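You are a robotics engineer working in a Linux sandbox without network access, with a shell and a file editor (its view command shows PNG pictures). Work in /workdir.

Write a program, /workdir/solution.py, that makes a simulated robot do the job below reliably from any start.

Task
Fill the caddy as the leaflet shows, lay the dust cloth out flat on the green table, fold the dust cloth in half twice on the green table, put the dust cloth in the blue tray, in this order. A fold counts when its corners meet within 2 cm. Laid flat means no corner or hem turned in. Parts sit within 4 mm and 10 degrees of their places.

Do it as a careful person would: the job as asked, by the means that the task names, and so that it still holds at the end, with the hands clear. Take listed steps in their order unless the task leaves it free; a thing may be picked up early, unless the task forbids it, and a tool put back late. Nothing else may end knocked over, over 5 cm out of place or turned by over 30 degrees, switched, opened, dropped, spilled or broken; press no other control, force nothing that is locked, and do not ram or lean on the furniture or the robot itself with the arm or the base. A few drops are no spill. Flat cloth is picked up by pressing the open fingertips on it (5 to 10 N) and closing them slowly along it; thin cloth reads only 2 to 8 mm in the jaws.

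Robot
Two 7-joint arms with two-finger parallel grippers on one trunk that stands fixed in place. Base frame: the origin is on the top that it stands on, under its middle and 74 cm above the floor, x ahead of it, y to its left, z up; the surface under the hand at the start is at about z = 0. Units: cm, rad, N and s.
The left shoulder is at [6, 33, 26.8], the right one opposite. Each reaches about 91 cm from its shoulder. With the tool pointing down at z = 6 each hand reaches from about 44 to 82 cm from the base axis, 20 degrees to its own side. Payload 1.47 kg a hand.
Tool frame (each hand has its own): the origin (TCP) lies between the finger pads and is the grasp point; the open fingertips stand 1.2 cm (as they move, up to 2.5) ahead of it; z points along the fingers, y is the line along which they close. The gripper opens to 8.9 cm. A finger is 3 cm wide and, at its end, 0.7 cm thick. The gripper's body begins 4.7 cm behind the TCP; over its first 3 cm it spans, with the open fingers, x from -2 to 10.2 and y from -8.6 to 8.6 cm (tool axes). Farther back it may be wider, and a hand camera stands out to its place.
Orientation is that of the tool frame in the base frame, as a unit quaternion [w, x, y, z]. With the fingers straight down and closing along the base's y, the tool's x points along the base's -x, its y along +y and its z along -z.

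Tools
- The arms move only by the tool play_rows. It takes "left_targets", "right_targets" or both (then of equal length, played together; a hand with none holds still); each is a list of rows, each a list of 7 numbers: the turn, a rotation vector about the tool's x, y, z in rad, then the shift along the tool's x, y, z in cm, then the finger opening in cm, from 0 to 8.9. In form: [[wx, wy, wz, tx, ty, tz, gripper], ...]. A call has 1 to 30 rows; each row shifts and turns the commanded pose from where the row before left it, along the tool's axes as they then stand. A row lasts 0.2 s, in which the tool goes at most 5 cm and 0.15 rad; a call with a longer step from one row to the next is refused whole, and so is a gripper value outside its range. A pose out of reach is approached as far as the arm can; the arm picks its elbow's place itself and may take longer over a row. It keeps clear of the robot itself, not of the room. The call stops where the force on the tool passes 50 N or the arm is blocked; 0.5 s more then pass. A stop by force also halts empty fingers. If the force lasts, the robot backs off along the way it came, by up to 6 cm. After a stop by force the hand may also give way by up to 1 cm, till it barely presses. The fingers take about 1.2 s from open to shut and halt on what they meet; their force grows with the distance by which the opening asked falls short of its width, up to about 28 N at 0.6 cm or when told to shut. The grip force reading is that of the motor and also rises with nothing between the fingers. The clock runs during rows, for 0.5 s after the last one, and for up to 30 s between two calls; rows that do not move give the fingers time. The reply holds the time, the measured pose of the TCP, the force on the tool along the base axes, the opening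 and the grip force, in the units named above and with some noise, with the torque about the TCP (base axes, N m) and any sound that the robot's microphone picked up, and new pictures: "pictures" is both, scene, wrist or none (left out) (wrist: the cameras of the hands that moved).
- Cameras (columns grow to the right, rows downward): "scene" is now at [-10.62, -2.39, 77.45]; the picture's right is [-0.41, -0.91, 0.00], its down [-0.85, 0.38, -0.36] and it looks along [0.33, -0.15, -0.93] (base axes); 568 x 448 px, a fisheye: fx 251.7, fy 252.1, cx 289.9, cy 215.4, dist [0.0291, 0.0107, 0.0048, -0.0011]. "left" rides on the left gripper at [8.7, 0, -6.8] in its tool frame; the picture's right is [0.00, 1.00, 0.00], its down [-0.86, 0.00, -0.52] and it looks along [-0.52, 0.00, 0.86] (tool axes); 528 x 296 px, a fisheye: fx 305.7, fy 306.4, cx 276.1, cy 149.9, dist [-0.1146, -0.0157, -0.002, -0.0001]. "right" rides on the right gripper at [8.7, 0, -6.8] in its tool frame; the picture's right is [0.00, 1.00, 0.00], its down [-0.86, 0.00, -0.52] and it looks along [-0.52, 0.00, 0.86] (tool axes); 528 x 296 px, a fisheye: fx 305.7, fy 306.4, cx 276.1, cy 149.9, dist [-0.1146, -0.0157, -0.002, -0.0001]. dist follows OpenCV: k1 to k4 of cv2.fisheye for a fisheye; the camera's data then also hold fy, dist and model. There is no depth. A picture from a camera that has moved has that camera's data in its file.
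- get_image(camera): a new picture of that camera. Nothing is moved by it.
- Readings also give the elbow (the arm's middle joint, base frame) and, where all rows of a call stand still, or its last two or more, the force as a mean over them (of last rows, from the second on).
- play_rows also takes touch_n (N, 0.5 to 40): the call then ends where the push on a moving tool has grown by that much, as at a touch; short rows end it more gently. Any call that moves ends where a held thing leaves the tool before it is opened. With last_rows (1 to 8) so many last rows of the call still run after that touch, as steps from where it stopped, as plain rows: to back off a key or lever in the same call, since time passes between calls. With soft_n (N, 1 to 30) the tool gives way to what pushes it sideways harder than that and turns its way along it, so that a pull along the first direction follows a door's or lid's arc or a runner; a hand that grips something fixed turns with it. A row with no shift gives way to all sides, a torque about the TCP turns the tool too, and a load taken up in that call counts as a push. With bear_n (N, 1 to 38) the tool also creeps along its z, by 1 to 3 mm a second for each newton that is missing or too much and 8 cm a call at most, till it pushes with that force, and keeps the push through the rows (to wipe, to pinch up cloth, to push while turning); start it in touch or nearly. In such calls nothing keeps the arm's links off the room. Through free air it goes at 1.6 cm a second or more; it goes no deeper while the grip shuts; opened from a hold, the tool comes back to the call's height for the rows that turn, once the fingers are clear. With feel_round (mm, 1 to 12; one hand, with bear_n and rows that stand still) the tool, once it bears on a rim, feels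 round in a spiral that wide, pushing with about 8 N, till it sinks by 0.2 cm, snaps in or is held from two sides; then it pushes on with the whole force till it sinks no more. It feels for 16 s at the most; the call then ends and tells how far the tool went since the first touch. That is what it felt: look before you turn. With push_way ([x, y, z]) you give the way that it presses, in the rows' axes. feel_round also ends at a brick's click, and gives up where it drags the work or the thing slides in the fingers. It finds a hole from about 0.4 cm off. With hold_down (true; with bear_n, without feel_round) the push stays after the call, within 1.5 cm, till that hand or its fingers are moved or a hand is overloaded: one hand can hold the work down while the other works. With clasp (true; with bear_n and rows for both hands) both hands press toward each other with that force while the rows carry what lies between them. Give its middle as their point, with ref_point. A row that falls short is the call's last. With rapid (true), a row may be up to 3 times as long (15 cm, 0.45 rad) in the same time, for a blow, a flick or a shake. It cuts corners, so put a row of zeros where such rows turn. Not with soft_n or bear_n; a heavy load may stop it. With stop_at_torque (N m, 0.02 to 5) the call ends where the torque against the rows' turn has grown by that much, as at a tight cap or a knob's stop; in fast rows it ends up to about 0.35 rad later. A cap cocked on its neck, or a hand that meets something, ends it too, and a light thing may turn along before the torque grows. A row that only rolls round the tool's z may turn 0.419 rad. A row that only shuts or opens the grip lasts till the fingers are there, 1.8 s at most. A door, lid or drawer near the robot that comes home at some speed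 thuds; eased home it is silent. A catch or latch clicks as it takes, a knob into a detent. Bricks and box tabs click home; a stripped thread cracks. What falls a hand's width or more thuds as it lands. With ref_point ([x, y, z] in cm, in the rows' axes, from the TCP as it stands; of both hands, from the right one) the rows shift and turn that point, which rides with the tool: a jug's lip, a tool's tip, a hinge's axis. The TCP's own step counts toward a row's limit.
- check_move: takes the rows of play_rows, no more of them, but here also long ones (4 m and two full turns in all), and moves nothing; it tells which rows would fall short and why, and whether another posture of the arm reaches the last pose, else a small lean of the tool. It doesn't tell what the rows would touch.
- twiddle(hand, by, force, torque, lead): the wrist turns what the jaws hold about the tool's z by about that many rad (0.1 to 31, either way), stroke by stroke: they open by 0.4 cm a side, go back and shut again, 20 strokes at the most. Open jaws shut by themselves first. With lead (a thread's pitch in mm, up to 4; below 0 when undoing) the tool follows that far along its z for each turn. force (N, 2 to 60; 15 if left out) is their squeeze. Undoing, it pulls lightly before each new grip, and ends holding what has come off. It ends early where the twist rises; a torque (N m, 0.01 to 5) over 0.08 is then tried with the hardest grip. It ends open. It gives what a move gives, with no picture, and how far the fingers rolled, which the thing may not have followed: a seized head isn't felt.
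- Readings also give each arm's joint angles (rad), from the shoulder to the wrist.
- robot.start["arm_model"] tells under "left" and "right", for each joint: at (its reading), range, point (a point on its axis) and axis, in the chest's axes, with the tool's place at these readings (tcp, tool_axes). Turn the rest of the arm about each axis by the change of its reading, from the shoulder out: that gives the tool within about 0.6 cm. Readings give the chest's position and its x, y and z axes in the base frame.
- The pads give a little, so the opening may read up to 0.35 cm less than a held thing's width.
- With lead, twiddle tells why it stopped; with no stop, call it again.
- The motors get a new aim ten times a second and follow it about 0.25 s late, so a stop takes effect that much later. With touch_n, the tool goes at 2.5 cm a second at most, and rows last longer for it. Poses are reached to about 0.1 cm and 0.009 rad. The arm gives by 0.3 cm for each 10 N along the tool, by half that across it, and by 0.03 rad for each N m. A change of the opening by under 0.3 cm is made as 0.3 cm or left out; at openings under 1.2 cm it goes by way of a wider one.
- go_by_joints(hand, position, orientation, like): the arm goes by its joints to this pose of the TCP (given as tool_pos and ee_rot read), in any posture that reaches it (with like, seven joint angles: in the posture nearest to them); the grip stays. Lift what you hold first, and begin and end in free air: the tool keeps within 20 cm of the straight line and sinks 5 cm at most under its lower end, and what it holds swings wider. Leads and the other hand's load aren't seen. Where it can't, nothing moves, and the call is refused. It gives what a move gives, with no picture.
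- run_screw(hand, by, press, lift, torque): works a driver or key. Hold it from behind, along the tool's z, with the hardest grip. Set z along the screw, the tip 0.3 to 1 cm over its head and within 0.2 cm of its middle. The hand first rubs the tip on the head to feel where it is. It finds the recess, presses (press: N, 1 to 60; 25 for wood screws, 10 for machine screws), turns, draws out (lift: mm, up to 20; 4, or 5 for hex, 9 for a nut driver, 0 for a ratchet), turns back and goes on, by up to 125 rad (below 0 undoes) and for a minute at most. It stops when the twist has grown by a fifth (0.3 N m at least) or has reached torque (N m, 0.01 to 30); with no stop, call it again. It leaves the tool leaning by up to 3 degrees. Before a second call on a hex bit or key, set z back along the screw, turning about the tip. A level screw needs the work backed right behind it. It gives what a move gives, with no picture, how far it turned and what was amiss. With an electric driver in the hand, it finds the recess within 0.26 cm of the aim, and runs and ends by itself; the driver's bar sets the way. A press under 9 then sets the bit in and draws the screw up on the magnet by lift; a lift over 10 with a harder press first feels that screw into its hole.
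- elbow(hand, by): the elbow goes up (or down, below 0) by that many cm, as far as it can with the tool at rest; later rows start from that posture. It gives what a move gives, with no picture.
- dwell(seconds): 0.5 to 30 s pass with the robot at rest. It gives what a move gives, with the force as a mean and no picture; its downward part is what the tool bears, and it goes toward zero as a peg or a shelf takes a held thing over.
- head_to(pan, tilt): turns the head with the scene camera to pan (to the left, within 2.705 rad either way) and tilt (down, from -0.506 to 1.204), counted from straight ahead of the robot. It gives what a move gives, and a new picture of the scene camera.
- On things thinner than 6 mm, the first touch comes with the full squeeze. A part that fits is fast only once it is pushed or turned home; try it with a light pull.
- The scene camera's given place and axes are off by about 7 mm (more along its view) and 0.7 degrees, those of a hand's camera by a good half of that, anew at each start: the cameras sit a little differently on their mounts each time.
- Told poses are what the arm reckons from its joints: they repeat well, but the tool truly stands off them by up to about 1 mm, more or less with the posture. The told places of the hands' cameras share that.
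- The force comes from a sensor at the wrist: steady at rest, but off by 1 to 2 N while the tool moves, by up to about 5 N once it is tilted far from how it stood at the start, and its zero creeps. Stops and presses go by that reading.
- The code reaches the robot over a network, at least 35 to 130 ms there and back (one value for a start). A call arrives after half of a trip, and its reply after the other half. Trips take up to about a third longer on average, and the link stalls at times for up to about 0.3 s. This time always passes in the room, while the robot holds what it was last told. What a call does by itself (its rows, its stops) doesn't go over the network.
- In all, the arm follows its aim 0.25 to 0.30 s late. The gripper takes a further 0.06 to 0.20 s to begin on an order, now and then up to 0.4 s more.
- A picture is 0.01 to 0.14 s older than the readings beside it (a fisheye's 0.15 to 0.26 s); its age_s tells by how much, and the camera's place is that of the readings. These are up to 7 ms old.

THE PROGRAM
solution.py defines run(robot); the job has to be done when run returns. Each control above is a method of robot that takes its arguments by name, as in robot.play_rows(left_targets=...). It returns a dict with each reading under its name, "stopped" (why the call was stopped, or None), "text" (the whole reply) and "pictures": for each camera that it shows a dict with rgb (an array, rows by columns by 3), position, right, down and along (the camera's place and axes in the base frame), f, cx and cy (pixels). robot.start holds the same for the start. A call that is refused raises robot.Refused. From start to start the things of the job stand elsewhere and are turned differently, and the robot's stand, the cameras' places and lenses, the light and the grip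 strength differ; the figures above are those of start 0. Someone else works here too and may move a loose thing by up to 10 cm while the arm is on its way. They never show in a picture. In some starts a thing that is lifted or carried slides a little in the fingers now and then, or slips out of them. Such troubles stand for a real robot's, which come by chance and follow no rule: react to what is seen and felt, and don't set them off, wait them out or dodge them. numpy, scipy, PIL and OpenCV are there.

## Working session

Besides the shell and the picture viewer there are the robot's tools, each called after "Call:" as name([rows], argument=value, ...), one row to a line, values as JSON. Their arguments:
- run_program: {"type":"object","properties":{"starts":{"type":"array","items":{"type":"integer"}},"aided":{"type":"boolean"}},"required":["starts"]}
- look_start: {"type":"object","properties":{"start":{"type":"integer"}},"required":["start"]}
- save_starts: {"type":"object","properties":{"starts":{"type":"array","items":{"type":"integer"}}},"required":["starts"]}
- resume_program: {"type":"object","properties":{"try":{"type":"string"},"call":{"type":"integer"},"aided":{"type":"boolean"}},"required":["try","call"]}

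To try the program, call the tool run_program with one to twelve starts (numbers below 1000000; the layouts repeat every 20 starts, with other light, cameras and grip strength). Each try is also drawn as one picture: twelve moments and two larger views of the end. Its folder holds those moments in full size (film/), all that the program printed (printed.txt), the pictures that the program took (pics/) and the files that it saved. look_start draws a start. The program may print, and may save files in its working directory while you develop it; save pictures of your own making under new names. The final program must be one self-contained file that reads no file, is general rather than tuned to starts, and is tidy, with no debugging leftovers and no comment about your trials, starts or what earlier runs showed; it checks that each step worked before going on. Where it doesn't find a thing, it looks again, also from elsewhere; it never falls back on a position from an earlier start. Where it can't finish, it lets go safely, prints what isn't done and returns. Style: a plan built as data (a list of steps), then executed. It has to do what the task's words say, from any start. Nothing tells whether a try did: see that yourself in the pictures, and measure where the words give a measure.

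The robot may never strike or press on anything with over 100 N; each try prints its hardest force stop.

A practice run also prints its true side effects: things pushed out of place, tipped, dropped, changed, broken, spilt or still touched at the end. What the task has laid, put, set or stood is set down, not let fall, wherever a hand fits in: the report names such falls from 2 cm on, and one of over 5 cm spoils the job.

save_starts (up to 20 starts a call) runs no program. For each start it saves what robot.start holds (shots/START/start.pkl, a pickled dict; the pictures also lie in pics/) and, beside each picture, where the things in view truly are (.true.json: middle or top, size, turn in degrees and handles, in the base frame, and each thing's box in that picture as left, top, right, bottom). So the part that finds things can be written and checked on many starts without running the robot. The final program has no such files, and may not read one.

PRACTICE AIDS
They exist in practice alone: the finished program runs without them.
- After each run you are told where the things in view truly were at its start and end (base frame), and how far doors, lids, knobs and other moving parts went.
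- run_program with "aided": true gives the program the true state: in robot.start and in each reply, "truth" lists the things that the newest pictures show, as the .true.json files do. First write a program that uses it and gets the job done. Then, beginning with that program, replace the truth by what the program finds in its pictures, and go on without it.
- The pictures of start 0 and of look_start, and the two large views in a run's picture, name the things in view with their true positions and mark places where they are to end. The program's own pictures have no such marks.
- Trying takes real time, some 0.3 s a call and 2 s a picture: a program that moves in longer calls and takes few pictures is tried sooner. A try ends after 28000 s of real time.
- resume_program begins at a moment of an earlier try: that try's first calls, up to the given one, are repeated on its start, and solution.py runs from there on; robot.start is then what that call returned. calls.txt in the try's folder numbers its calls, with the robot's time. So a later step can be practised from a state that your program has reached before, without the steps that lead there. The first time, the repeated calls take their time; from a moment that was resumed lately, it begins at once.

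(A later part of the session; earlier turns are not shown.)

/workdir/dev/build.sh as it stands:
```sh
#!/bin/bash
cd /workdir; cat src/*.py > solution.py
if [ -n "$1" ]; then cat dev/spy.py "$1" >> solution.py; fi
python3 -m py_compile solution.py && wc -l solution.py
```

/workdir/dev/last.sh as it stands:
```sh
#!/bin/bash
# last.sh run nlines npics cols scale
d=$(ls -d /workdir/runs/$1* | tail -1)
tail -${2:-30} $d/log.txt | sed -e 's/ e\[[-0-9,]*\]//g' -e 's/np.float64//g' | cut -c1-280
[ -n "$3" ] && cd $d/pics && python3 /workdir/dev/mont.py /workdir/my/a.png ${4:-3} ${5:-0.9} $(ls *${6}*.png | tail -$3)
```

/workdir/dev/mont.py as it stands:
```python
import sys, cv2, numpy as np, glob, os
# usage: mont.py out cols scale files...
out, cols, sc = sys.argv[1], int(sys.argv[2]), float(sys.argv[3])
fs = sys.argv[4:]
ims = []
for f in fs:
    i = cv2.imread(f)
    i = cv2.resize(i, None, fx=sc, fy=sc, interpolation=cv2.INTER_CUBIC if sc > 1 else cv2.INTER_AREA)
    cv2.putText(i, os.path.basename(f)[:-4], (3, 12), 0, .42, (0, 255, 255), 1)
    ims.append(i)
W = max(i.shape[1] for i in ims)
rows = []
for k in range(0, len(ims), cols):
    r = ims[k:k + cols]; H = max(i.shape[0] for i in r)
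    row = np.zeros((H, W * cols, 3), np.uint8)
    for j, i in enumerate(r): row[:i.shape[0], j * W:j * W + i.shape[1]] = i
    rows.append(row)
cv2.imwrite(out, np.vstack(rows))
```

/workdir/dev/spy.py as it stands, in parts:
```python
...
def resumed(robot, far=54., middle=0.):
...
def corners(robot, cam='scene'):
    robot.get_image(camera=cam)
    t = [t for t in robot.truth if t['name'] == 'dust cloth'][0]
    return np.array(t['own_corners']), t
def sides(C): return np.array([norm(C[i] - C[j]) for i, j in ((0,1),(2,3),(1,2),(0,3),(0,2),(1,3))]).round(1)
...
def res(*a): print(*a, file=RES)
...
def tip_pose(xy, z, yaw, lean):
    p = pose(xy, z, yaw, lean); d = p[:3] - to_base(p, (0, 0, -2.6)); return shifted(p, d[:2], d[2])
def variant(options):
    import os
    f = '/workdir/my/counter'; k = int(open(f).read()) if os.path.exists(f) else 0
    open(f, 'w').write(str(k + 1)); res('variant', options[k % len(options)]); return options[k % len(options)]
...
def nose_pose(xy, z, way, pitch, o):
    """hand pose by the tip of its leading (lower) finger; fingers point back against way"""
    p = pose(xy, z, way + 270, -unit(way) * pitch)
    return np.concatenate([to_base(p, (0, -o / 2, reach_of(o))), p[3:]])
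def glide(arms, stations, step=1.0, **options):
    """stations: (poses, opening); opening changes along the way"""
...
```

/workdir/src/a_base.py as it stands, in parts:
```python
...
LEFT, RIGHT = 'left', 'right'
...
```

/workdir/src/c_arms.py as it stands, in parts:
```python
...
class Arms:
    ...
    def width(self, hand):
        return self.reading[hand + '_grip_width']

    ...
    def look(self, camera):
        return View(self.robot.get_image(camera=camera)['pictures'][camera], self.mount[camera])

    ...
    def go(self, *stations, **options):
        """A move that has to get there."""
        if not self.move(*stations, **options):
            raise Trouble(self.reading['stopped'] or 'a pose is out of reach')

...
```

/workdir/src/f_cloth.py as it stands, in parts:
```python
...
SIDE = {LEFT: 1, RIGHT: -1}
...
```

```bash
cd /workdir
cat > dev/tail_g.py <<'E'
def run(robot):
    robot, arms, tray, c = resumed(robot)
    deep, gap, fin, top, pitch = variant([(-2.6, 0.3, 0.3, 0.2, 35), (-2.6, 0.3, -0.3, 0.6, 35)])
    def rep(tag):
        C, t = corners(robot); res(tag, C[[0, 3, 1, 2]].tolist(), 'max', sides(C).max(), t['top_z'], [arms.width(h) for h in SIDE], robot.n); return C
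    C = rep('start'); edge = 54.0
    y0 = C[:, 1].mean(); ys = {LEFT: y0 + 22.2 - 2.3, RIGHT: y0 + 2.0}
    at = lambda x, z, o, pitch=40: ({h: nose_pose((edge + x, ys[h]), z, 0, pitch, o) for h in SIDE}, o)
    arms.go(at(2, 8, 7, 30)[0], opening={h: 7 for h in SIDE})
    res(glide(arms, [at(3.2, 1, 7, 35), at(3.2, deep, 7, 37), at(gap, deep, 7)], touch_n=8)); rep('under')
    res(glide(arms, [at(gap, top - 0.2, 4), at(fin, top, 2.5), at(fin, top, 0), at(fin, top, 0)], step=0.6)); arms.look(RIGHT)
    D = rep('gripped')
    at = lambda x, z, o, pitch: ({h: tip_pose((x, ys[h]), z, 270, (-pitch, 0)) for h in SIDE}, o)
    arms.go(at(edge + 3, 3, 0, 25)[0], at(edge + 6, 4, 0, 10)[0], step=1.5)
    arms.go(at(edge - 4.5, 11.5, 0, 0)[0], step=1.5); D = rep('top'); arms.look(RIGHT); arms.look(LEFT)
    near = D[[0, 3], 0].mean(); bite = D[[1, 2], 2].mean() - 11.5; res('bite', bite)
    arms.go(at(near + bite + 5, 6.3, 0, -pitch)[0], at(near + bite, 1.6, 0, -pitch)[0], step=1.5); rep('laid'); arms.look(RIGHT)
    glide(arms, [at(near + bite - 1, 2.4, 2.5, -pitch), at(near - 1.5, 3.5, 2.5, -pitch + 10), at(near - 1, 10, 2.5, -10)], step=0.6)
    rep('free'); arms.look(RIGHT)
E
rm -f my/counter; dev/build.sh dev/tail_g.py; ls runs | tail -8
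```

```text
1177 solution.py
037_start3
038_start3
039_start3
040_start3
041_start3
042_start3
043_start3
044_start3
```

Call:
resume_program(try="041_start3", call=155, aided=true)

```text
start 3: the program ran to its end; ended at 361 s after 18 calls; force stops 0; side effects: none; picture: runs/045_start3/film.png
truly, at the start (base frame, cm): touch-up caddy middle [24.1, -62.4, 2.7], turned 83.0 degrees; green paint sample middle [42.5, -78.0, 3.0], turned 52.0 degrees; blue paint sample middle [43.0, -42.0, 3.0], turned -106.0 degrees; yellow paint sample middle [36.9, -57.7, 3.0], turned -135.0 degrees; small tape roll middle [47.8, -59.2, 1.2], turned -169.0 degrees; round sash brush middle [46.0, -53.0, 6.9], turned 90.0 degrees; dust cloth middle [29.3, -24.2, 2.4], its own corners [[40.2, -14.4, 0.5], [27.5, -13.0, 0.1], [23.5, -18.0, 0.1], [27.0, -32.5, 0.5]], 22% lying open; green table top [24.0, -20.0, 0.0], turned 90.0 degrees; blue tray top [23.3, 9.7, 0.4], turned 94.0 degrees; leaflet middle [5.2, -69.0, 13.3], turned 90.0 degrees; blue tray middle [23.3, 9.7, 1.8], turned 94.0 degrees
truly, at the end (base frame, cm): touch-up caddy middle [24.1, -62.4, 2.7], turned 83.0 degrees; green paint sample middle [42.5, -78.0, 3.0], turned 52.0 degrees; blue paint sample middle [43.0, -42.0, 3.0], turned -106.0 degrees; yellow paint sample middle [36.9, -57.7, 3.0], turned -135.0 degrees; dust cloth middle [39.8, 0.1, 0.5], its own corners [[33.0, -9.8, 0.3], [31.9, -11.0, 0.3], [32.2, -11.3, 0.7], [32.8, -9.9, 0.1]], 28% lying open; green table top [24.0, -20.0, 0.0], turned 90.0 degrees; blue tray top [32.7, 42.0, 0.4], turned 90.0 degrees; blue tray middle [32.7, 42.0, 1.8], turned 90.0 degrees
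```

Call:
resume_program(try="041_start3", call=155, aided=true)

```text
start 3: the program ran to its end; ended at 358 s after 18 calls; force stops 0; side effects: none; picture: runs/046_start3/film.png
truly, at the start (base frame, cm): touch-up caddy middle [24.1, -62.4, 2.7], turned 83.0 degrees; green paint sample middle [42.5, -78.0, 3.0], turned 52.0 degrees; blue paint sample middle [43.0, -42.0, 3.0], turned -106.0 degrees; yellow paint sample middle [36.9, -57.7, 3.0], turned -135.0 degrees; small tape roll middle [47.8, -59.2, 1.2], turned -169.0 degrees; round sash brush middle [46.0, -53.0, 6.9], turned 90.0 degrees; dust cloth middle [29.3, -24.2, 2.4], its own corners [[40.2, -14.4, 0.5], [27.5, -13.0, 0.1], [23.5, -18.0, 0.1], [27.0, -32.5, 0.5]], 22% lying open; green table top [24.0, -20.0, 0.0], turned 90.0 degrees; blue tray top [23.3, 9.7, 0.4], turned 94.0 degrees; leaflet middle [5.2, -69.0, 13.3], turned 90.0 degrees; blue tray middle [23.3, 9.7, 1.8], turned 94.0 degrees
truly, at the end (base frame, cm): touch-up caddy middle [24.1, -62.4, 2.7], turned 83.0 degrees; green paint sample middle [42.5, -78.0, 3.0], turned 52.0 degrees; blue paint sample middle [43.0, -42.0, 3.0], turned -106.0 degrees; yellow paint sample middle [36.9, -57.7, 3.0], turned -135.0 degrees; dust cloth middle [40.0, -0.5, 0.5], its own corners [[33.5, -11.6, 0.3], [32.5, -10.9, 0.3], [32.5, -10.9, 0.7], [33.2, -11.7, 0.1]], 27% lying open; green table top [24.0, -20.0, 0.0], turned 90.0 degrees; blue tray top [32.7, 42.0, 0.4], turned 90.0 degrees; blue tray middle [32.7, 42.0, 1.8], turned 90.0 degrees
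```

```bash
cd /workdir; for d in $(ls -d runs/* | tail -2); do echo $d; cat $d/res.txt; done; dev/last.sh 046 30 6 3 0.9 right | tail -22
```

```text
runs/045_start3
variant (-2.6, 0.3, 0.3, 0.2, 35)
start [[25.6, -11.0, 0.6], [25.4, -11.2, 0.1], [56.0, -11.0, -0.7], [56.0, -11.1, -1.4]] max 30.6 1.1 [0.0, 0.0] 1
True
under [[25.6, -11.0, 0.6], [25.4, -11.1, 0.1], [56.1, -10.9, -0.2], [55.4, -11.1, -1.2]] max 30.7 1.4 [7.04, 6.96] 4
True
gripped [[26.4, -10.4, 0.6], [26.2, -10.5, 0.1], [56.8, -10.5, 2.8], [56.8, -10.6, 2.2]] max 30.7 3.3 [0.68, 1.44] 7
top [[33.0, -9.8, 0.6], [32.8, -9.9, 0.1], [49.6, -10.5, 15.1], [50.0, -10.7, 14.5]] max 22.5 15.1 [0.64, 1.44] 10
bite 3.3000000000000007
laid [[33.0, -9.8, 0.6], [32.8, -9.9, 0.1], [34.3, -10.4, 4.3], [35.4, -11.0, 3.8]] max 4.7 4.3 [0.6, 1.4] 14
free [[33.0, -9.8, 0.3], [32.8, -9.9, 0.1], [31.9, -11.0, 0.3], [32.2, -11.3, 0.7]] max 1.7 2.3 [2.48, 2.52] 17
runs/046_start3
variant (-2.6, 0.3, -0.3, 0.6, 35)
start [[25.6, -11.0, 0.6], [25.4, -11.2, 0.1], [56.0, -11.0, -0.7], [56.0, -11.1, -1.4]] max 30.6 1.1 [0.0, 0.0] 1
True
under [[25.6, -11.0, 0.6], [25.4, -11.1, 0.1], [56.0, -10.7, -0.3], [55.2, -11.1, -1.2]] max 30.6 1.4 [7.04, 6.96] 4
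True
gripped [[25.8, -11.1, 0.6], [25.6, -11.2, 0.1], [55.5, -10.5, 3.7], [56.1, -10.5, 2.5]] max 30.6 3.7 [0.8, 1.44] 7
top [[33.4, -11.5, 0.6], [33.3, -11.6, 0.1], [49.1, -10.5, 15.0], [50.2, -10.6, 14.6]] max 22.3 15.0 [0.76, 1.4] 10
bite 3.3000000000000007
laid [[33.5, -11.5, 0.6], [33.3, -11.6, 0.1], [34.4, -10.4, 3.9], [35.5, -10.6, 4.1]] max 4.7 4.1 [0.76, 1.4] 14
free [[33.5, -11.6, 0.3], [33.2, -11.7, 0.1], [32.5, -10.9, 0.3], [32.5, -10.9, 0.7]] max 1.3 2.1 [2.44, 2.52] 17
1 rep>corners PIC scene
2  t337 l[54.0,8.8,11.5,269.7,-29.7,0.1] F[-0.9,-0.3,-0.7] w7.04 r[54.0,-9.0,11.4,269.9,-29.7,0.1] F[0.6,-0.6,-0.2] w6.96 
3 glide t343 l[52.8,8.8,1.2,270.3,-39.9,-0.2] F[-1.0,-0.2,-0.8] w7.04 r[52.7,-9.1,1.2,270.2,-40.1,-0.1] F[0.4,-0.1,0.0] w6.96 
4 rep>corners PIC scene
5 glide t346 l[55.4,8.8,2.6,270.3,-40.1,-0.0] F[-1.3,0.0,-0.8] w0.8 r[55.3,-9.1,2.6,270.1,-39.9,-0.0] F[0.1,-0.1,0.0] w1.44 
6 look PIC right
7 rep>corners PIC scene
8  t348 l[60.4,8.8,6.5,269.8,-10.1,-0.2] F[-0.7,-0.3,-0.2] w0.76 r[60.5,-9.1,6.6,270.1,-10.0,-0.1] F[0.1,-0.3,0.0] w1.44 
9  t351 l[49.6,8.8,14.0,269.8,-0.1,0.2] F[-0.5,-0.1,-0.2] w0.76 r[49.5,-9.1,14.1,270.0,-0.6,-0.1] F[0.2,-0.4,-0.4] w1.4 
10 rep>corners PIC scene
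11 look PIC right
12 look PIC left
13  t355 l[35.2,8.8,3.7,270.1,35.3,0.1] F[0.6,-0.6,0.4] w0.76 r[35.2,-9.1,3.6,269.8,35.3,-0.1] F[0.2,-0.1,-0.1] w1.4 
14 rep>corners PIC scene
15 look PIC right
16 glide t358 l[32.2,8.8,5.3,270.3,29.2,-0.1] F[0.2,-0.4,0.4] w2.44 r[31.8,-9.0,5.6,270.0,27.9,-0.1] F[0.4,-0.1,-0.1] w2.52  (row 9: the arm would meet the robot's body; short by 0.5 cm and 0.017 rad)
17 rep>corners PIC scene
18 look PIC right
```

View /workdir/my/a.png

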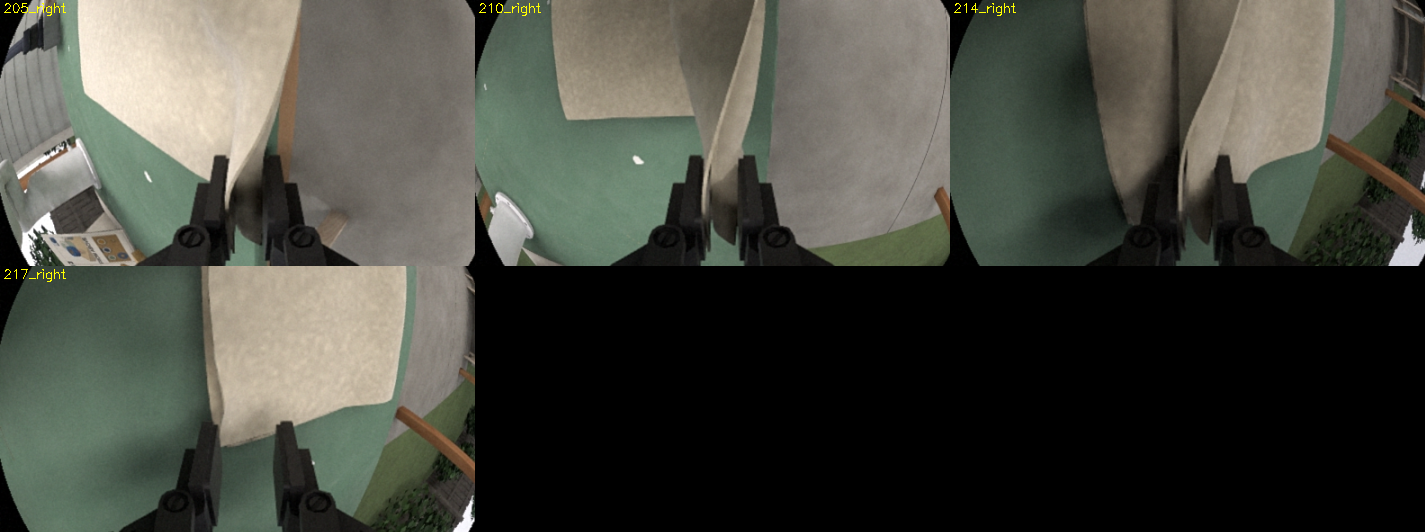

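```bash
cd /workdir
cat dev/tail_d.py; for r in 022 024 027 039; do echo "== $r"; d=$(ls -d runs/$r* | tail -1); grep -v PIC $d/log.txt | sed -e 's/ e\[[-0-9,]*\]//g' -e 's/ F\[[^]]*\]//g' | cut -c1-200 | head -16; done
```

```text
def corners(robot):
    robot.get_image(camera='scene')
    return np.array([t for t in robot.truth if t['name'] == 'dust cloth'][0]['own_corners'])
def run(robot):
    robot, arms, tray, c = resumed(robot)
    R = open('res.txt', 'w', buffering=1)
    try:
        tray.where = pose((33, 37), 0, 90); tray.locate(); tray.slide(pose((33, 42), 0, 90)); arms.go(ASIDE)
        k = 0
        for inset, opening, press in ((2.6,4,7),(3.3,4,7),(4,4,7),(2.6,3,7),(3.3,5,7),(4,6,7),(2,4,7),(3.3,4,5)):
            for hand, i in ((RIGHT, 0), (LEFT, 2), (RIGHT, 1)):
                C = corners(robot)
                a, b = {0: (1, 1), 1: (0, 2), 2: (1, 1)}[i]
                out = {0: heading(C[0] - C[1]) + 45, 1: heading(C[1] - C[0]) - 45, 2: 62}[i]
                low = c.pinch_pose(hand, C[i, :2] - unit(out) * inset, out, 3.2)
                arms.go({hand: at_height(low, 12)}, {hand: at_height(low, 5)}, opening={hand: opening})
                arms.move({hand: low}, step=0.5, touch_n=6)
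                t0 = arms.reading['t']; c.squeeze([hand], press); w0 = arms.width(hand); t1 = arms.reading['t']
                D = corners(robot); p = arms.pose(hand)
                ok = arms.move({hand: shifted(low, unit(out) * 0, 5)}, step=2); w1 = arms.width(hand)
                E = corners(robot); q = arms.pose(hand)
                arms.move({hand: shifted(low, unit(out) * 0, 0)}, step=2)
                c.let_go(hand, z=12)
                F = corners(robot)
                loc = lambda v: np.array([v[:2] @ unit(out), v[:2] @ unit(out + 90), v[2]]).round(1)
                print(inset, opening, press, 'c', i, 'dt %.1f' % (t1 - t0), 'w', w0, w1, ok, 'tip', loc(D[i] - p[:3]), 'lifted', loc(E[i] - q[:3]), 'after', loc(F[i] - C[i]), 'opp', loc((F - C)[(i + 2) % 4]), file=R)
        print('ok')
    except Trouble as e: print('TROUBLE', e); truth(robot, 'trouble')
== 022
1  t215 l[57.1,18.0,4.0,135.2,0.1,-0.0] w0.24 r[57.0,-17.9,4.1,225.2,0.3,0.4] w0.24 
2 let_go>fingers t216 l[57.0,18.0,4.0,135.2,0.1,-0.0] w5.6 r[57.0,-17.9,4.1,225.2,0.3,0.4] w5.6 
3 let_go t218 l[57.0,17.9,12.1,135.2,0.2,-0.2] w5.6 r[57.0,-17.9,12.1,225.2,0.3,0.2] w5.6 
4  t219 l[57.1,32.9,17.1,135.0,0.2,-0.2] w5.6 r[57.0,-32.8,17.0,225.3,0.2,0.4] w5.6 
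6  t222 l[33.2,21.2,5.0,225.0,-0.2,0.2] w0.0 r[32.1,-18.6,5.0,135.0,0.0,-0.5] w0.0 
7  t224 l[33.3,21.2,2.8,225.0,-0.2,0.2] w0.0 r[32.1,-18.6,2.9,135.0,0.1,-0.0] w0.0 
8  t225 l[33.3,21.2,2.6,225.0,-0.2,0.2] w0.0 r[32.1,-18.6,2.6,135.0,0.1,-0.0] w0.0 
9  t228 l[22.5,21.4,2.6,225.0,0.3,-0.0] w0.0 r[21.2,-18.8,2.6,134.8,0.2,0.2] w0.0 
11  t229 l[22.5,21.5,2.6,225.0,0.2,0.2] w0.0 r[21.2,-18.8,2.6,134.8,0.2,0.2] w0.0  the arm was blocked (arm near the robot's
== 024
1  t228 l[23.9,21.5,2.6,225.1,0.4,0.0] w0.0 r[22.8,-18.8,2.6,134.8,0.2,0.2] w0.0 
2  t232 l[28.0,22.1,13.8,89.6,0.0,0.2] w5.6 r[27.9,-22.1,13.7,270.2,-0.2,0.1] w5.56 
4  t234 l[25.0,21.6,6.0,89.9,-0.4,3.8] w5.6 r[24.0,-19.1,6.0,269.9,0.1,-0.9] w5.56 
5  t235 l[25.1,21.6,2.9,90.4,-0.0,3.9] w5.6 r[24.0,-19.0,2.9,269.8,-0.0,-1.1] w5.56 
6 pinch_rows t238 l[27.9,21.6,2.7,90.2,0.2,3.7] w0.28 r[26.8,-19.0,2.6,269.7,-0.1,-0.7] w0.32 
9  t242 l[45.9,21.4,3.2,90.1,-0.2,0.5] w0.28 r[44.9,-19.4,3.2,269.7,-0.0,-0.2] w0.24 
12  t244 r[46.5,-19.4,3.3,270.2,-40.1,-0.3] w0.24 
14  t246 l[48.9,21.3,3.4,90.2,-0.2,-0.0] w6.0 r[48.9,-19.4,5.5,269.2,-39.9,0.2] w5.96 
18  t249 l[55.9,21.3,3.4,90.2,-0.1,-0.2] w6.0 r[56.0,-19.4,6.5,269.3,-39.8,0.2] w5.96 
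22  t254 l[29.8,41.9,29.9,195.2,0.0,-0.2] w6.0 r[30.0,-47.9,32.1,155.0,-0.1,-0.1] w5.96 
== 027
1  t260 l[49.9,-25.1,24.9,180.1,0.3,-20.2] w0.24 r[22.8,-25.0,25.0,180.1,-0.1,-20.0] w0.24 
3  t266 l[50.0,6.6,3.2,180.0,-0.0,-37.9] w0.24 r[23.0,6.6,3.1,179.5,-0.2,-37.9] w0.24 
5  t272 l[50.0,-25.0,24.9,180.0,-0.2,-20.0] w0.24 r[23.0,-25.1,25.0,180.2,0.0,-20.0] w0.24 
7  t276 l[50.1,6.6,3.0,180.0,0.6,-38.1] w0.24 r[22.8,6.5,2.9,180.0,-0.1,-38.0] w0.24 
9  t281 l[50.0,-25.1,24.9,179.9,-0.6,-20.0] w0.24 r[22.8,-25.0,25.0,180.1,0.0,-20.0] w0.24 
11  t287 l[50.1,6.5,3.1,179.9,0.2,-37.8] w0.24 r[22.9,6.5,3.0,180.1,0.2,-37.9] w0.24 
13  t293 l[50.0,-25.0,25.0,180.1,-0.1,-19.9] w0.24 r[22.6,-25.0,25.0,179.8,-0.2,-20.1] w0.24 
15  t296 l[50.0,6.5,3.0,179.8,0.2,-38.3] w0.24 r[22.8,6.6,3.0,180.2,0.1,-37.9] w0.24 
17  t302 l[50.1,-25.1,24.9,180.0,-0.0,-19.9] w0.24 r[22.7,-25.0,25.0,180.0,0.1,-20.1] w0.24 
19  t308 l[49.9,6.5,3.1,180.0,-0.1,-37.8] w0.24 r[22.8,6.6,3.0,179.8,-0.4,-37.9] w0.24 
21  t314 l[50.0,-25.0,25.0,180.0,-0.1,-20.1] w0.24 r[22.8,-25.0,25.0,180.2,0.4,-20.1] w0.24 
23  t318 l[50.0,6.6,3.1,180.0,0.1,-37.9] w0.24 r[22.9,6.6,3.1,180.1,-0.1,-37.9] w0.24 
== 039
2  t358 l[42.0,11.9,16.0,199.8,-0.2,0.1] w0.0 r[42.0,-14.0,14.0,269.8,-0.1,-0.2] w0.0 
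3  t361 l[41.1,4.1,4.9,270.0,-0.0,0.3] w0.0 r[41.0,-13.5,5.1,270.2,-0.2,-0.3] w0.0 
4  t362 l[41.0,4.1,3.5,270.0,0.1,-0.2] w0.0 r[41.0,-13.6,3.4,270.2,-0.2,0.2] w0.0 
5  t363 l[41.0,4.1,3.2,270.0,0.1,-0.2] w0.0 r[41.0,-13.6,3.1,270.2,-0.2,0.3] w0.0 
6  t366 l[41.1,8.8,2.8,270.1,0.2,-0.5] w0.0 r[41.1,-8.9,2.9,269.8,0.1,0.1] w0.0 
8  t368 l[45.5,8.9,2.8,270.0,-0.0,-0.3] w0.0 r[45.4,-8.8,2.9,269.8,-0.1,0.2] w0.0 
10  t370 l[50.2,8.9,2.8,270.0,0.2,-0.3] w0.0 r[50.2,-8.8,2.9,269.8,0.0,0.2] w0.0 
12  t372 l[50.1,8.9,13.9,270.0,0.2,-0.3] w0.0 r[50.1,-8.9,13.8,269.8,0.0,0.2] w0.0 
13  t377 r[55.0,-22.0,7.9,100.1,0.3,25.2] w0.0 
15  t380 l[35.0,25.0,20.0,180.2,0.2,-0.3] w0.0 
16 locate>rise t381 l[35.0,25.0,20.0,180.3,0.0,-0.2] w0.0 
17 locate t383 l[27.7,41.9,38.0,179.6,22.0,0.2] w0.0 
19 slide t386 l[33.1,30.1,10.0,181.0,-0.0,0.1] w3.0 
20 slide t389 l[33.2,30.0,4.0,181.0,0.0,-0.3] w3.0 
21 slide>fingers t391 l[33.1,30.1,3.9,180.7,0.0,-0.3] w0.32 
22 slide t398 l[33.1,15.9,3.9,180.3,-0.0,0.3] w0.28 
```

```bash
cd /workdir; grep -h "stretch\|pinch_tip" runs/016*/log.txt runs/019*/log.txt runs/015*/log.txt | grep "   =" | head -40; python3 - <<'E'
import json,glob
for s in range(20):
    T={}
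    for f in glob.glob(f'shots/{s}/**/*.true.json',recursive=True):
        j=json.load(open(f)); j=j if isinstance(j,list) else j.get('things',j)
        for t in j: T[t['name']]=t
    c=T['dust cloth']; k=T.get('touch-up caddy',{}); 
    print(s,'cloth',c['middle'],c.get('size'),'tray',T['blue tray'].get('middle',T['blue tray'].get('top')),'caddy',k.get('middle'),k.get('turn_deg',k.get('turn')))
print(c)
E
```

```text
   = pinch_tip right True
   = stretch 39.32
   = pinch_tip left False
   = pinch_tip right True
   = stretch 50.27003580663136
   = pinch_tip left True
   = pinch_tip right True
   = stretch 36.990086509766364
   = pinch_tip right True
   = pinch_tip left True
   = stretch 46.770068419877255
   = pinch_tip right True
   = pinch_tip left True
   = stretch 50.050143855937115
   = pinch_tip right True
   = pinch_tip left True
   = stretch 40.40001980197535
   = pinch_tip right True
   = stretch 39.040081967127065
   = pinch_tip right True
   = pinch_tip left True
   = stretch 43.08016713059502
   = pinch_tip right True
   = stretch 45.98000108742931Traceback (most recent call last):
  File "<stdin>", line 8, in <module>
KeyError: 'middle'
```

```bash
cd /workdir; python3 - <<'E'
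import json,glob
for s in range(20):
    T={}
    for f in glob.glob(f'shots/{s}/**/*.true.json',recursive=True):
        j=json.load(open(f)); j=j if isinstance(j,list) else j.get('things',j)
        for t in j: T.setdefault(t['name'],{}).update(t)
    c=T['dust cloth']; k=T.get('touch-up caddy',{})
    g=lambda t:[t[q] for q in t if q in('center','centre','middle_cm','pos','top','turn_deg','yaw_deg','size','middle','yaw')]
    if s==0: print(c, k)
    print(s,g(c),g(T['blue tray']),g(k))
E
grep -B1 -A3 "= stretch" runs/016*/log.txt runs/019*/log.txt | grep -v PIC | sed -e 's/ e\[[-0-9,]*\]//g' | cut -c1-230 | head -24
```

```text
{'name': 'dust cloth', 'centre': [33.0, -25.5, 2.4], 'corners': [[20.0, -27.9, 1.5], [37.0, -34.3, 4.1], [42.5, -18.5, 2.6], [27.0, -15.6, 1.7]], 'top_z': 7.0, 'own_corners': [[36.5, -13.3, 0.4], [27.0, -15.6, 1.7], [22.8, -23.0, 0.1], [36.8, -32.9, 0.1]], 'lies_open': 0.22, 'box': [34, -109, 214, 71]} {'name': 'touch-up caddy', 'centre': [26.6, -72.2, 2.7], 'size': [20.0, 12.4, 5.4], 'yaw': 82.0, 'tilt': 0, 'foot_top_z': [0.0, 5.4], 'box': [4, 26, 18, 58]}
0 [[33.0, -25.5, 2.4]] [[26.5, 8.8, 0.4], [24.0, 31.0, 3.5], 116.0, [26.5, 8.8, 1.8]] [[26.6, -72.2, 2.7], [20.0, 12.4, 5.4], 82.0]
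1 [[31.5, -35.2, 2.2]] [[26.1, 8.9, 0.4], [24.0, 31.0, 3.5], 77.0, [26.1, 8.9, 1.8]] [[33.1, -88.0, 2.7], [20.0, 12.4, 5.4], 171.0]
2 [[30.4, -30.3, 2.3]] [[30.3, 8.7, 0.4], [24.0, 31.0, 3.5], 86.0, [30.3, 8.7, 1.8]] [[24.6, -72.6, 2.7], [20.0, 12.4, 5.4], 81.0]
3 [[29.3, -24.2, 2.4]] [[23.3, 9.7, 0.4], [24.0, 31.0, 3.5], 94.0, [23.3, 9.7, 1.8]] [[24.1, -62.4, 2.7], [20.0, 12.4, 5.4], 83.0]
4 [[29.4, -34.5, 2.2]] [[27.1, 10.3, 0.4], [24.0, 31.0, 3.5], 77.0, [27.1, 10.3, 1.8]] [[34.8, -80.1, 2.7], [20.0, 12.4, 5.4], 93.0]
5 [[30.7, -23.2, 1.9]] [[32.2, 22.9, 0.4], [24.0, 31.0, 3.5], 76.0, [32.2, 22.9, 1.8]] [[31.4, -50.1, 2.7], [20.0, 12.4, 5.4], 111.0]
6 [[29.9, -31.1, 2.2]] [[26.4, 14.3, 0.4], [24.0, 31.0, 3.5], 95.0, [26.4, 14.3, 1.8]] [[21.1, -56.6, 2.7], [20.0, 12.4, 5.4], 92.0]
7 [[31.4, -26.9, 1.9]] [[28.4, 8.6, 0.4], [24.0, 31.0, 3.5], 87.0, [28.4, 8.6, 1.8]] [[23.6, -55.1, 2.7], [20.0, 12.4, 5.4], -85.0]
8 [[33.2, -24.1, 2.2]] [[33.6, 25.1, 0.4], [23.0, 30.0], 107.0] [[25.4, -58.4, 2.7], [20.0, 12.4, 5.4], 88.0]
9 [[31.2, -20.7, 2.1]] [[25.1, 10.3, 0.4], [24.0, 31.0, 3.5], 105.0, [25.1, 10.3, 1.8]] [[24.0, -63.8, 2.7], [20.0, 12.4, 5.4], 96.0]
10 [[34.5, -18.2, 2.1]] [[26.6, 12.0, 0.4], [24.0, 31.0, 3.5], 88.0, [26.6, 12.0, 1.8]] [[27.3, -48.0, 2.7], [20.0, 12.4, 5.4], 96.0]
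11 [[29.6, -36.5, 2.4]] [[29.9, -0.3, 0.4], [24.0, 31.0, 3.5], 94.0, [29.9, -0.3, 1.8]] [[32.7, -79.0, 2.7], [20.0, 12.4, 5.4], 96.0]
12 [[33.6, -20.1, 2.4]] [[33.2, 14.7, 0.4], [24.0, 31.0, 3.5], 101.0, [33.2, 14.7, 1.8]] [[25.5, -52.1, 2.7], [20.0, 12.4, 5.4], 90.0]
13 [[24.0, -17.0, 2.2]] [[27.8, 11.5, 0.4], [24.0, 31.0, 3.5], 79.0, [27.8, 11.5, 1.8]] [[25.3, -74.0, 2.7], [20.0, 12.4, 5.4], -98.0]
14 [[29.0, -20.8, 2.3]] [[31.5, 11.7, 0.4], [24.0, 31.0, 3.5], 117.0, [31.5, 11.7, 1.8]] [[23.9, -53.0, 2.7], [20.0, 12.4, 5.4], 85.0]
15 [[31.3, -26.0, 2.1]] [[25.1, 4.7, 0.4], [24.0, 31.0, 3.5], 101.0, [25.1, 4.7, 1.8]] [[27.5, -84.5, 2.7], [20.0, 12.4, 5.4], 175.0]
16 [[27.6, -17.3, 2.3]] [[25.4, 12.3, 0.4], [24.0, 31.0, 3.5], 79.0, [25.4, 12.3, 1.8]] [[40.8, -41.4, 2.7], [20.0, 12.4, 5.4], 172.0]
17 [[28.5, -34.4, 2.4]] [[23.9, 3.1, 0.4], [24.0, 31.0, 3.5], 81.0, [23.9, 3.1, 1.8]] [[27.4, -69.3, 2.7], [20.0, 12.4, 5.4], 106.0]
18 [[33.4, -23.7, 2.6]] [[27.3, 7.3, 0.4], [24.0, 31.0, 3.5], 79.0, [27.3, 7.3, 1.8]] [[23.8, -58.8, 2.7], [20.0, 12.4, 5.4], 97.0]
19 [[31.1, -31.8, 1.8]] [[31.6, 11.9, 0.4], [24.0, 31.0, 3.5], 72.0, [31.6, 11.9, 1.8]] [[30.2, -71.5, 2.7], [20.0, 12.4, 5.4], 61.0]
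runs/016_start3/log.txt-12 stretch t142 l[40.1,19.7,35.0,225.0,0.3,-0.0] F[-0.5,-2.3,-0.3] w0.2 r[40.1,-19.6,34.8,135.2,0.1,-0.0] F[-0.1,1.5,-0.2] w0.2  the force on the tool changed by as much 
runs/016_start3/log.txt:   = stretch 39.32
runs/016_start3/log.txt-   TRUTH stretch [[39.6, -20.1, 31.2], [40.0, -22.6, 5.5], [32.0, 20.0, 5.9], [40.3, 20.0, 32.5]] open 0.15 top 33.7
runs/016_start3/log.txt-14  t146 l[59.9,19.2,11.8,225.0,-0.0,0.1] F[-0.2,-0.6,-0.5] w0.2 r[59.9,-19.3,11.9,135.1,-0.2,-0.2] F[0.1,0.4,-0.5] w0.2 
--
runs/016_start3/log.txt-34 stretch t190 l[40.0,25.1,35.0,135.2,0.1,-0.4] F[-0.5,-0.6,-0.2] w0.0 r[40.0,-25.1,35.1,224.8,-0.2,-0.2] F[0.1,0.0,-0.4] w0.24 
runs/016_start3/log.txt:   = stretch 50.27003580663136
runs/016_start3/log.txt-   TRUTH stretch [[41.1, -33.1, 8.3], [39.9, -26.1, 31.8], [58.5, -8.8, -0.7], [29.6, 1.3, 1.3]] open 0.47 top 34.0
runs/016_start3/log.txt-36  t194 l[15.0,24.8,33.9,134.8,-14.7,0.2] F[-1.0,-0.4,-0.4] w0.0 r[15.0,-24.6,34.0,225.1,-14.9,0.5] F[-0.2,-0.2,-0.2] w0.24 
--
runs/019_start3/log.txt-28 stretch t204 l[40.0,18.6,34.7,135.2,-0.6,-0.2] F[-0.4,-2.8,-0.2] w0.24 r[40.0,-18.4,34.7,224.7,-0.4,-0.0] F[0.1,2.4,-0.2] w0.24  the force on the tool changed by as much 
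runs/019_start3/log.txt:   = stretch 36.990086509766364
runs/019_start3/log.txt-   TRUTH stretch [[36.3, -21.6, 7.7], [40.0, -19.3, 31.2], [39.8, 18.9, 31.8], [37.5, 22.7, 8.1]] open 0.19 top 33.5
runs/019_start3/log.txt-30  t208 l[17.0,18.1,34.8,134.9,-14.8,0.0] F[-1.0,-0.6,-0.4] w0.24 r[17.1,-18.2,35.0,225.1,-15.1,-0.3] F[0.2,0.2,-0.3] w0.24 
```

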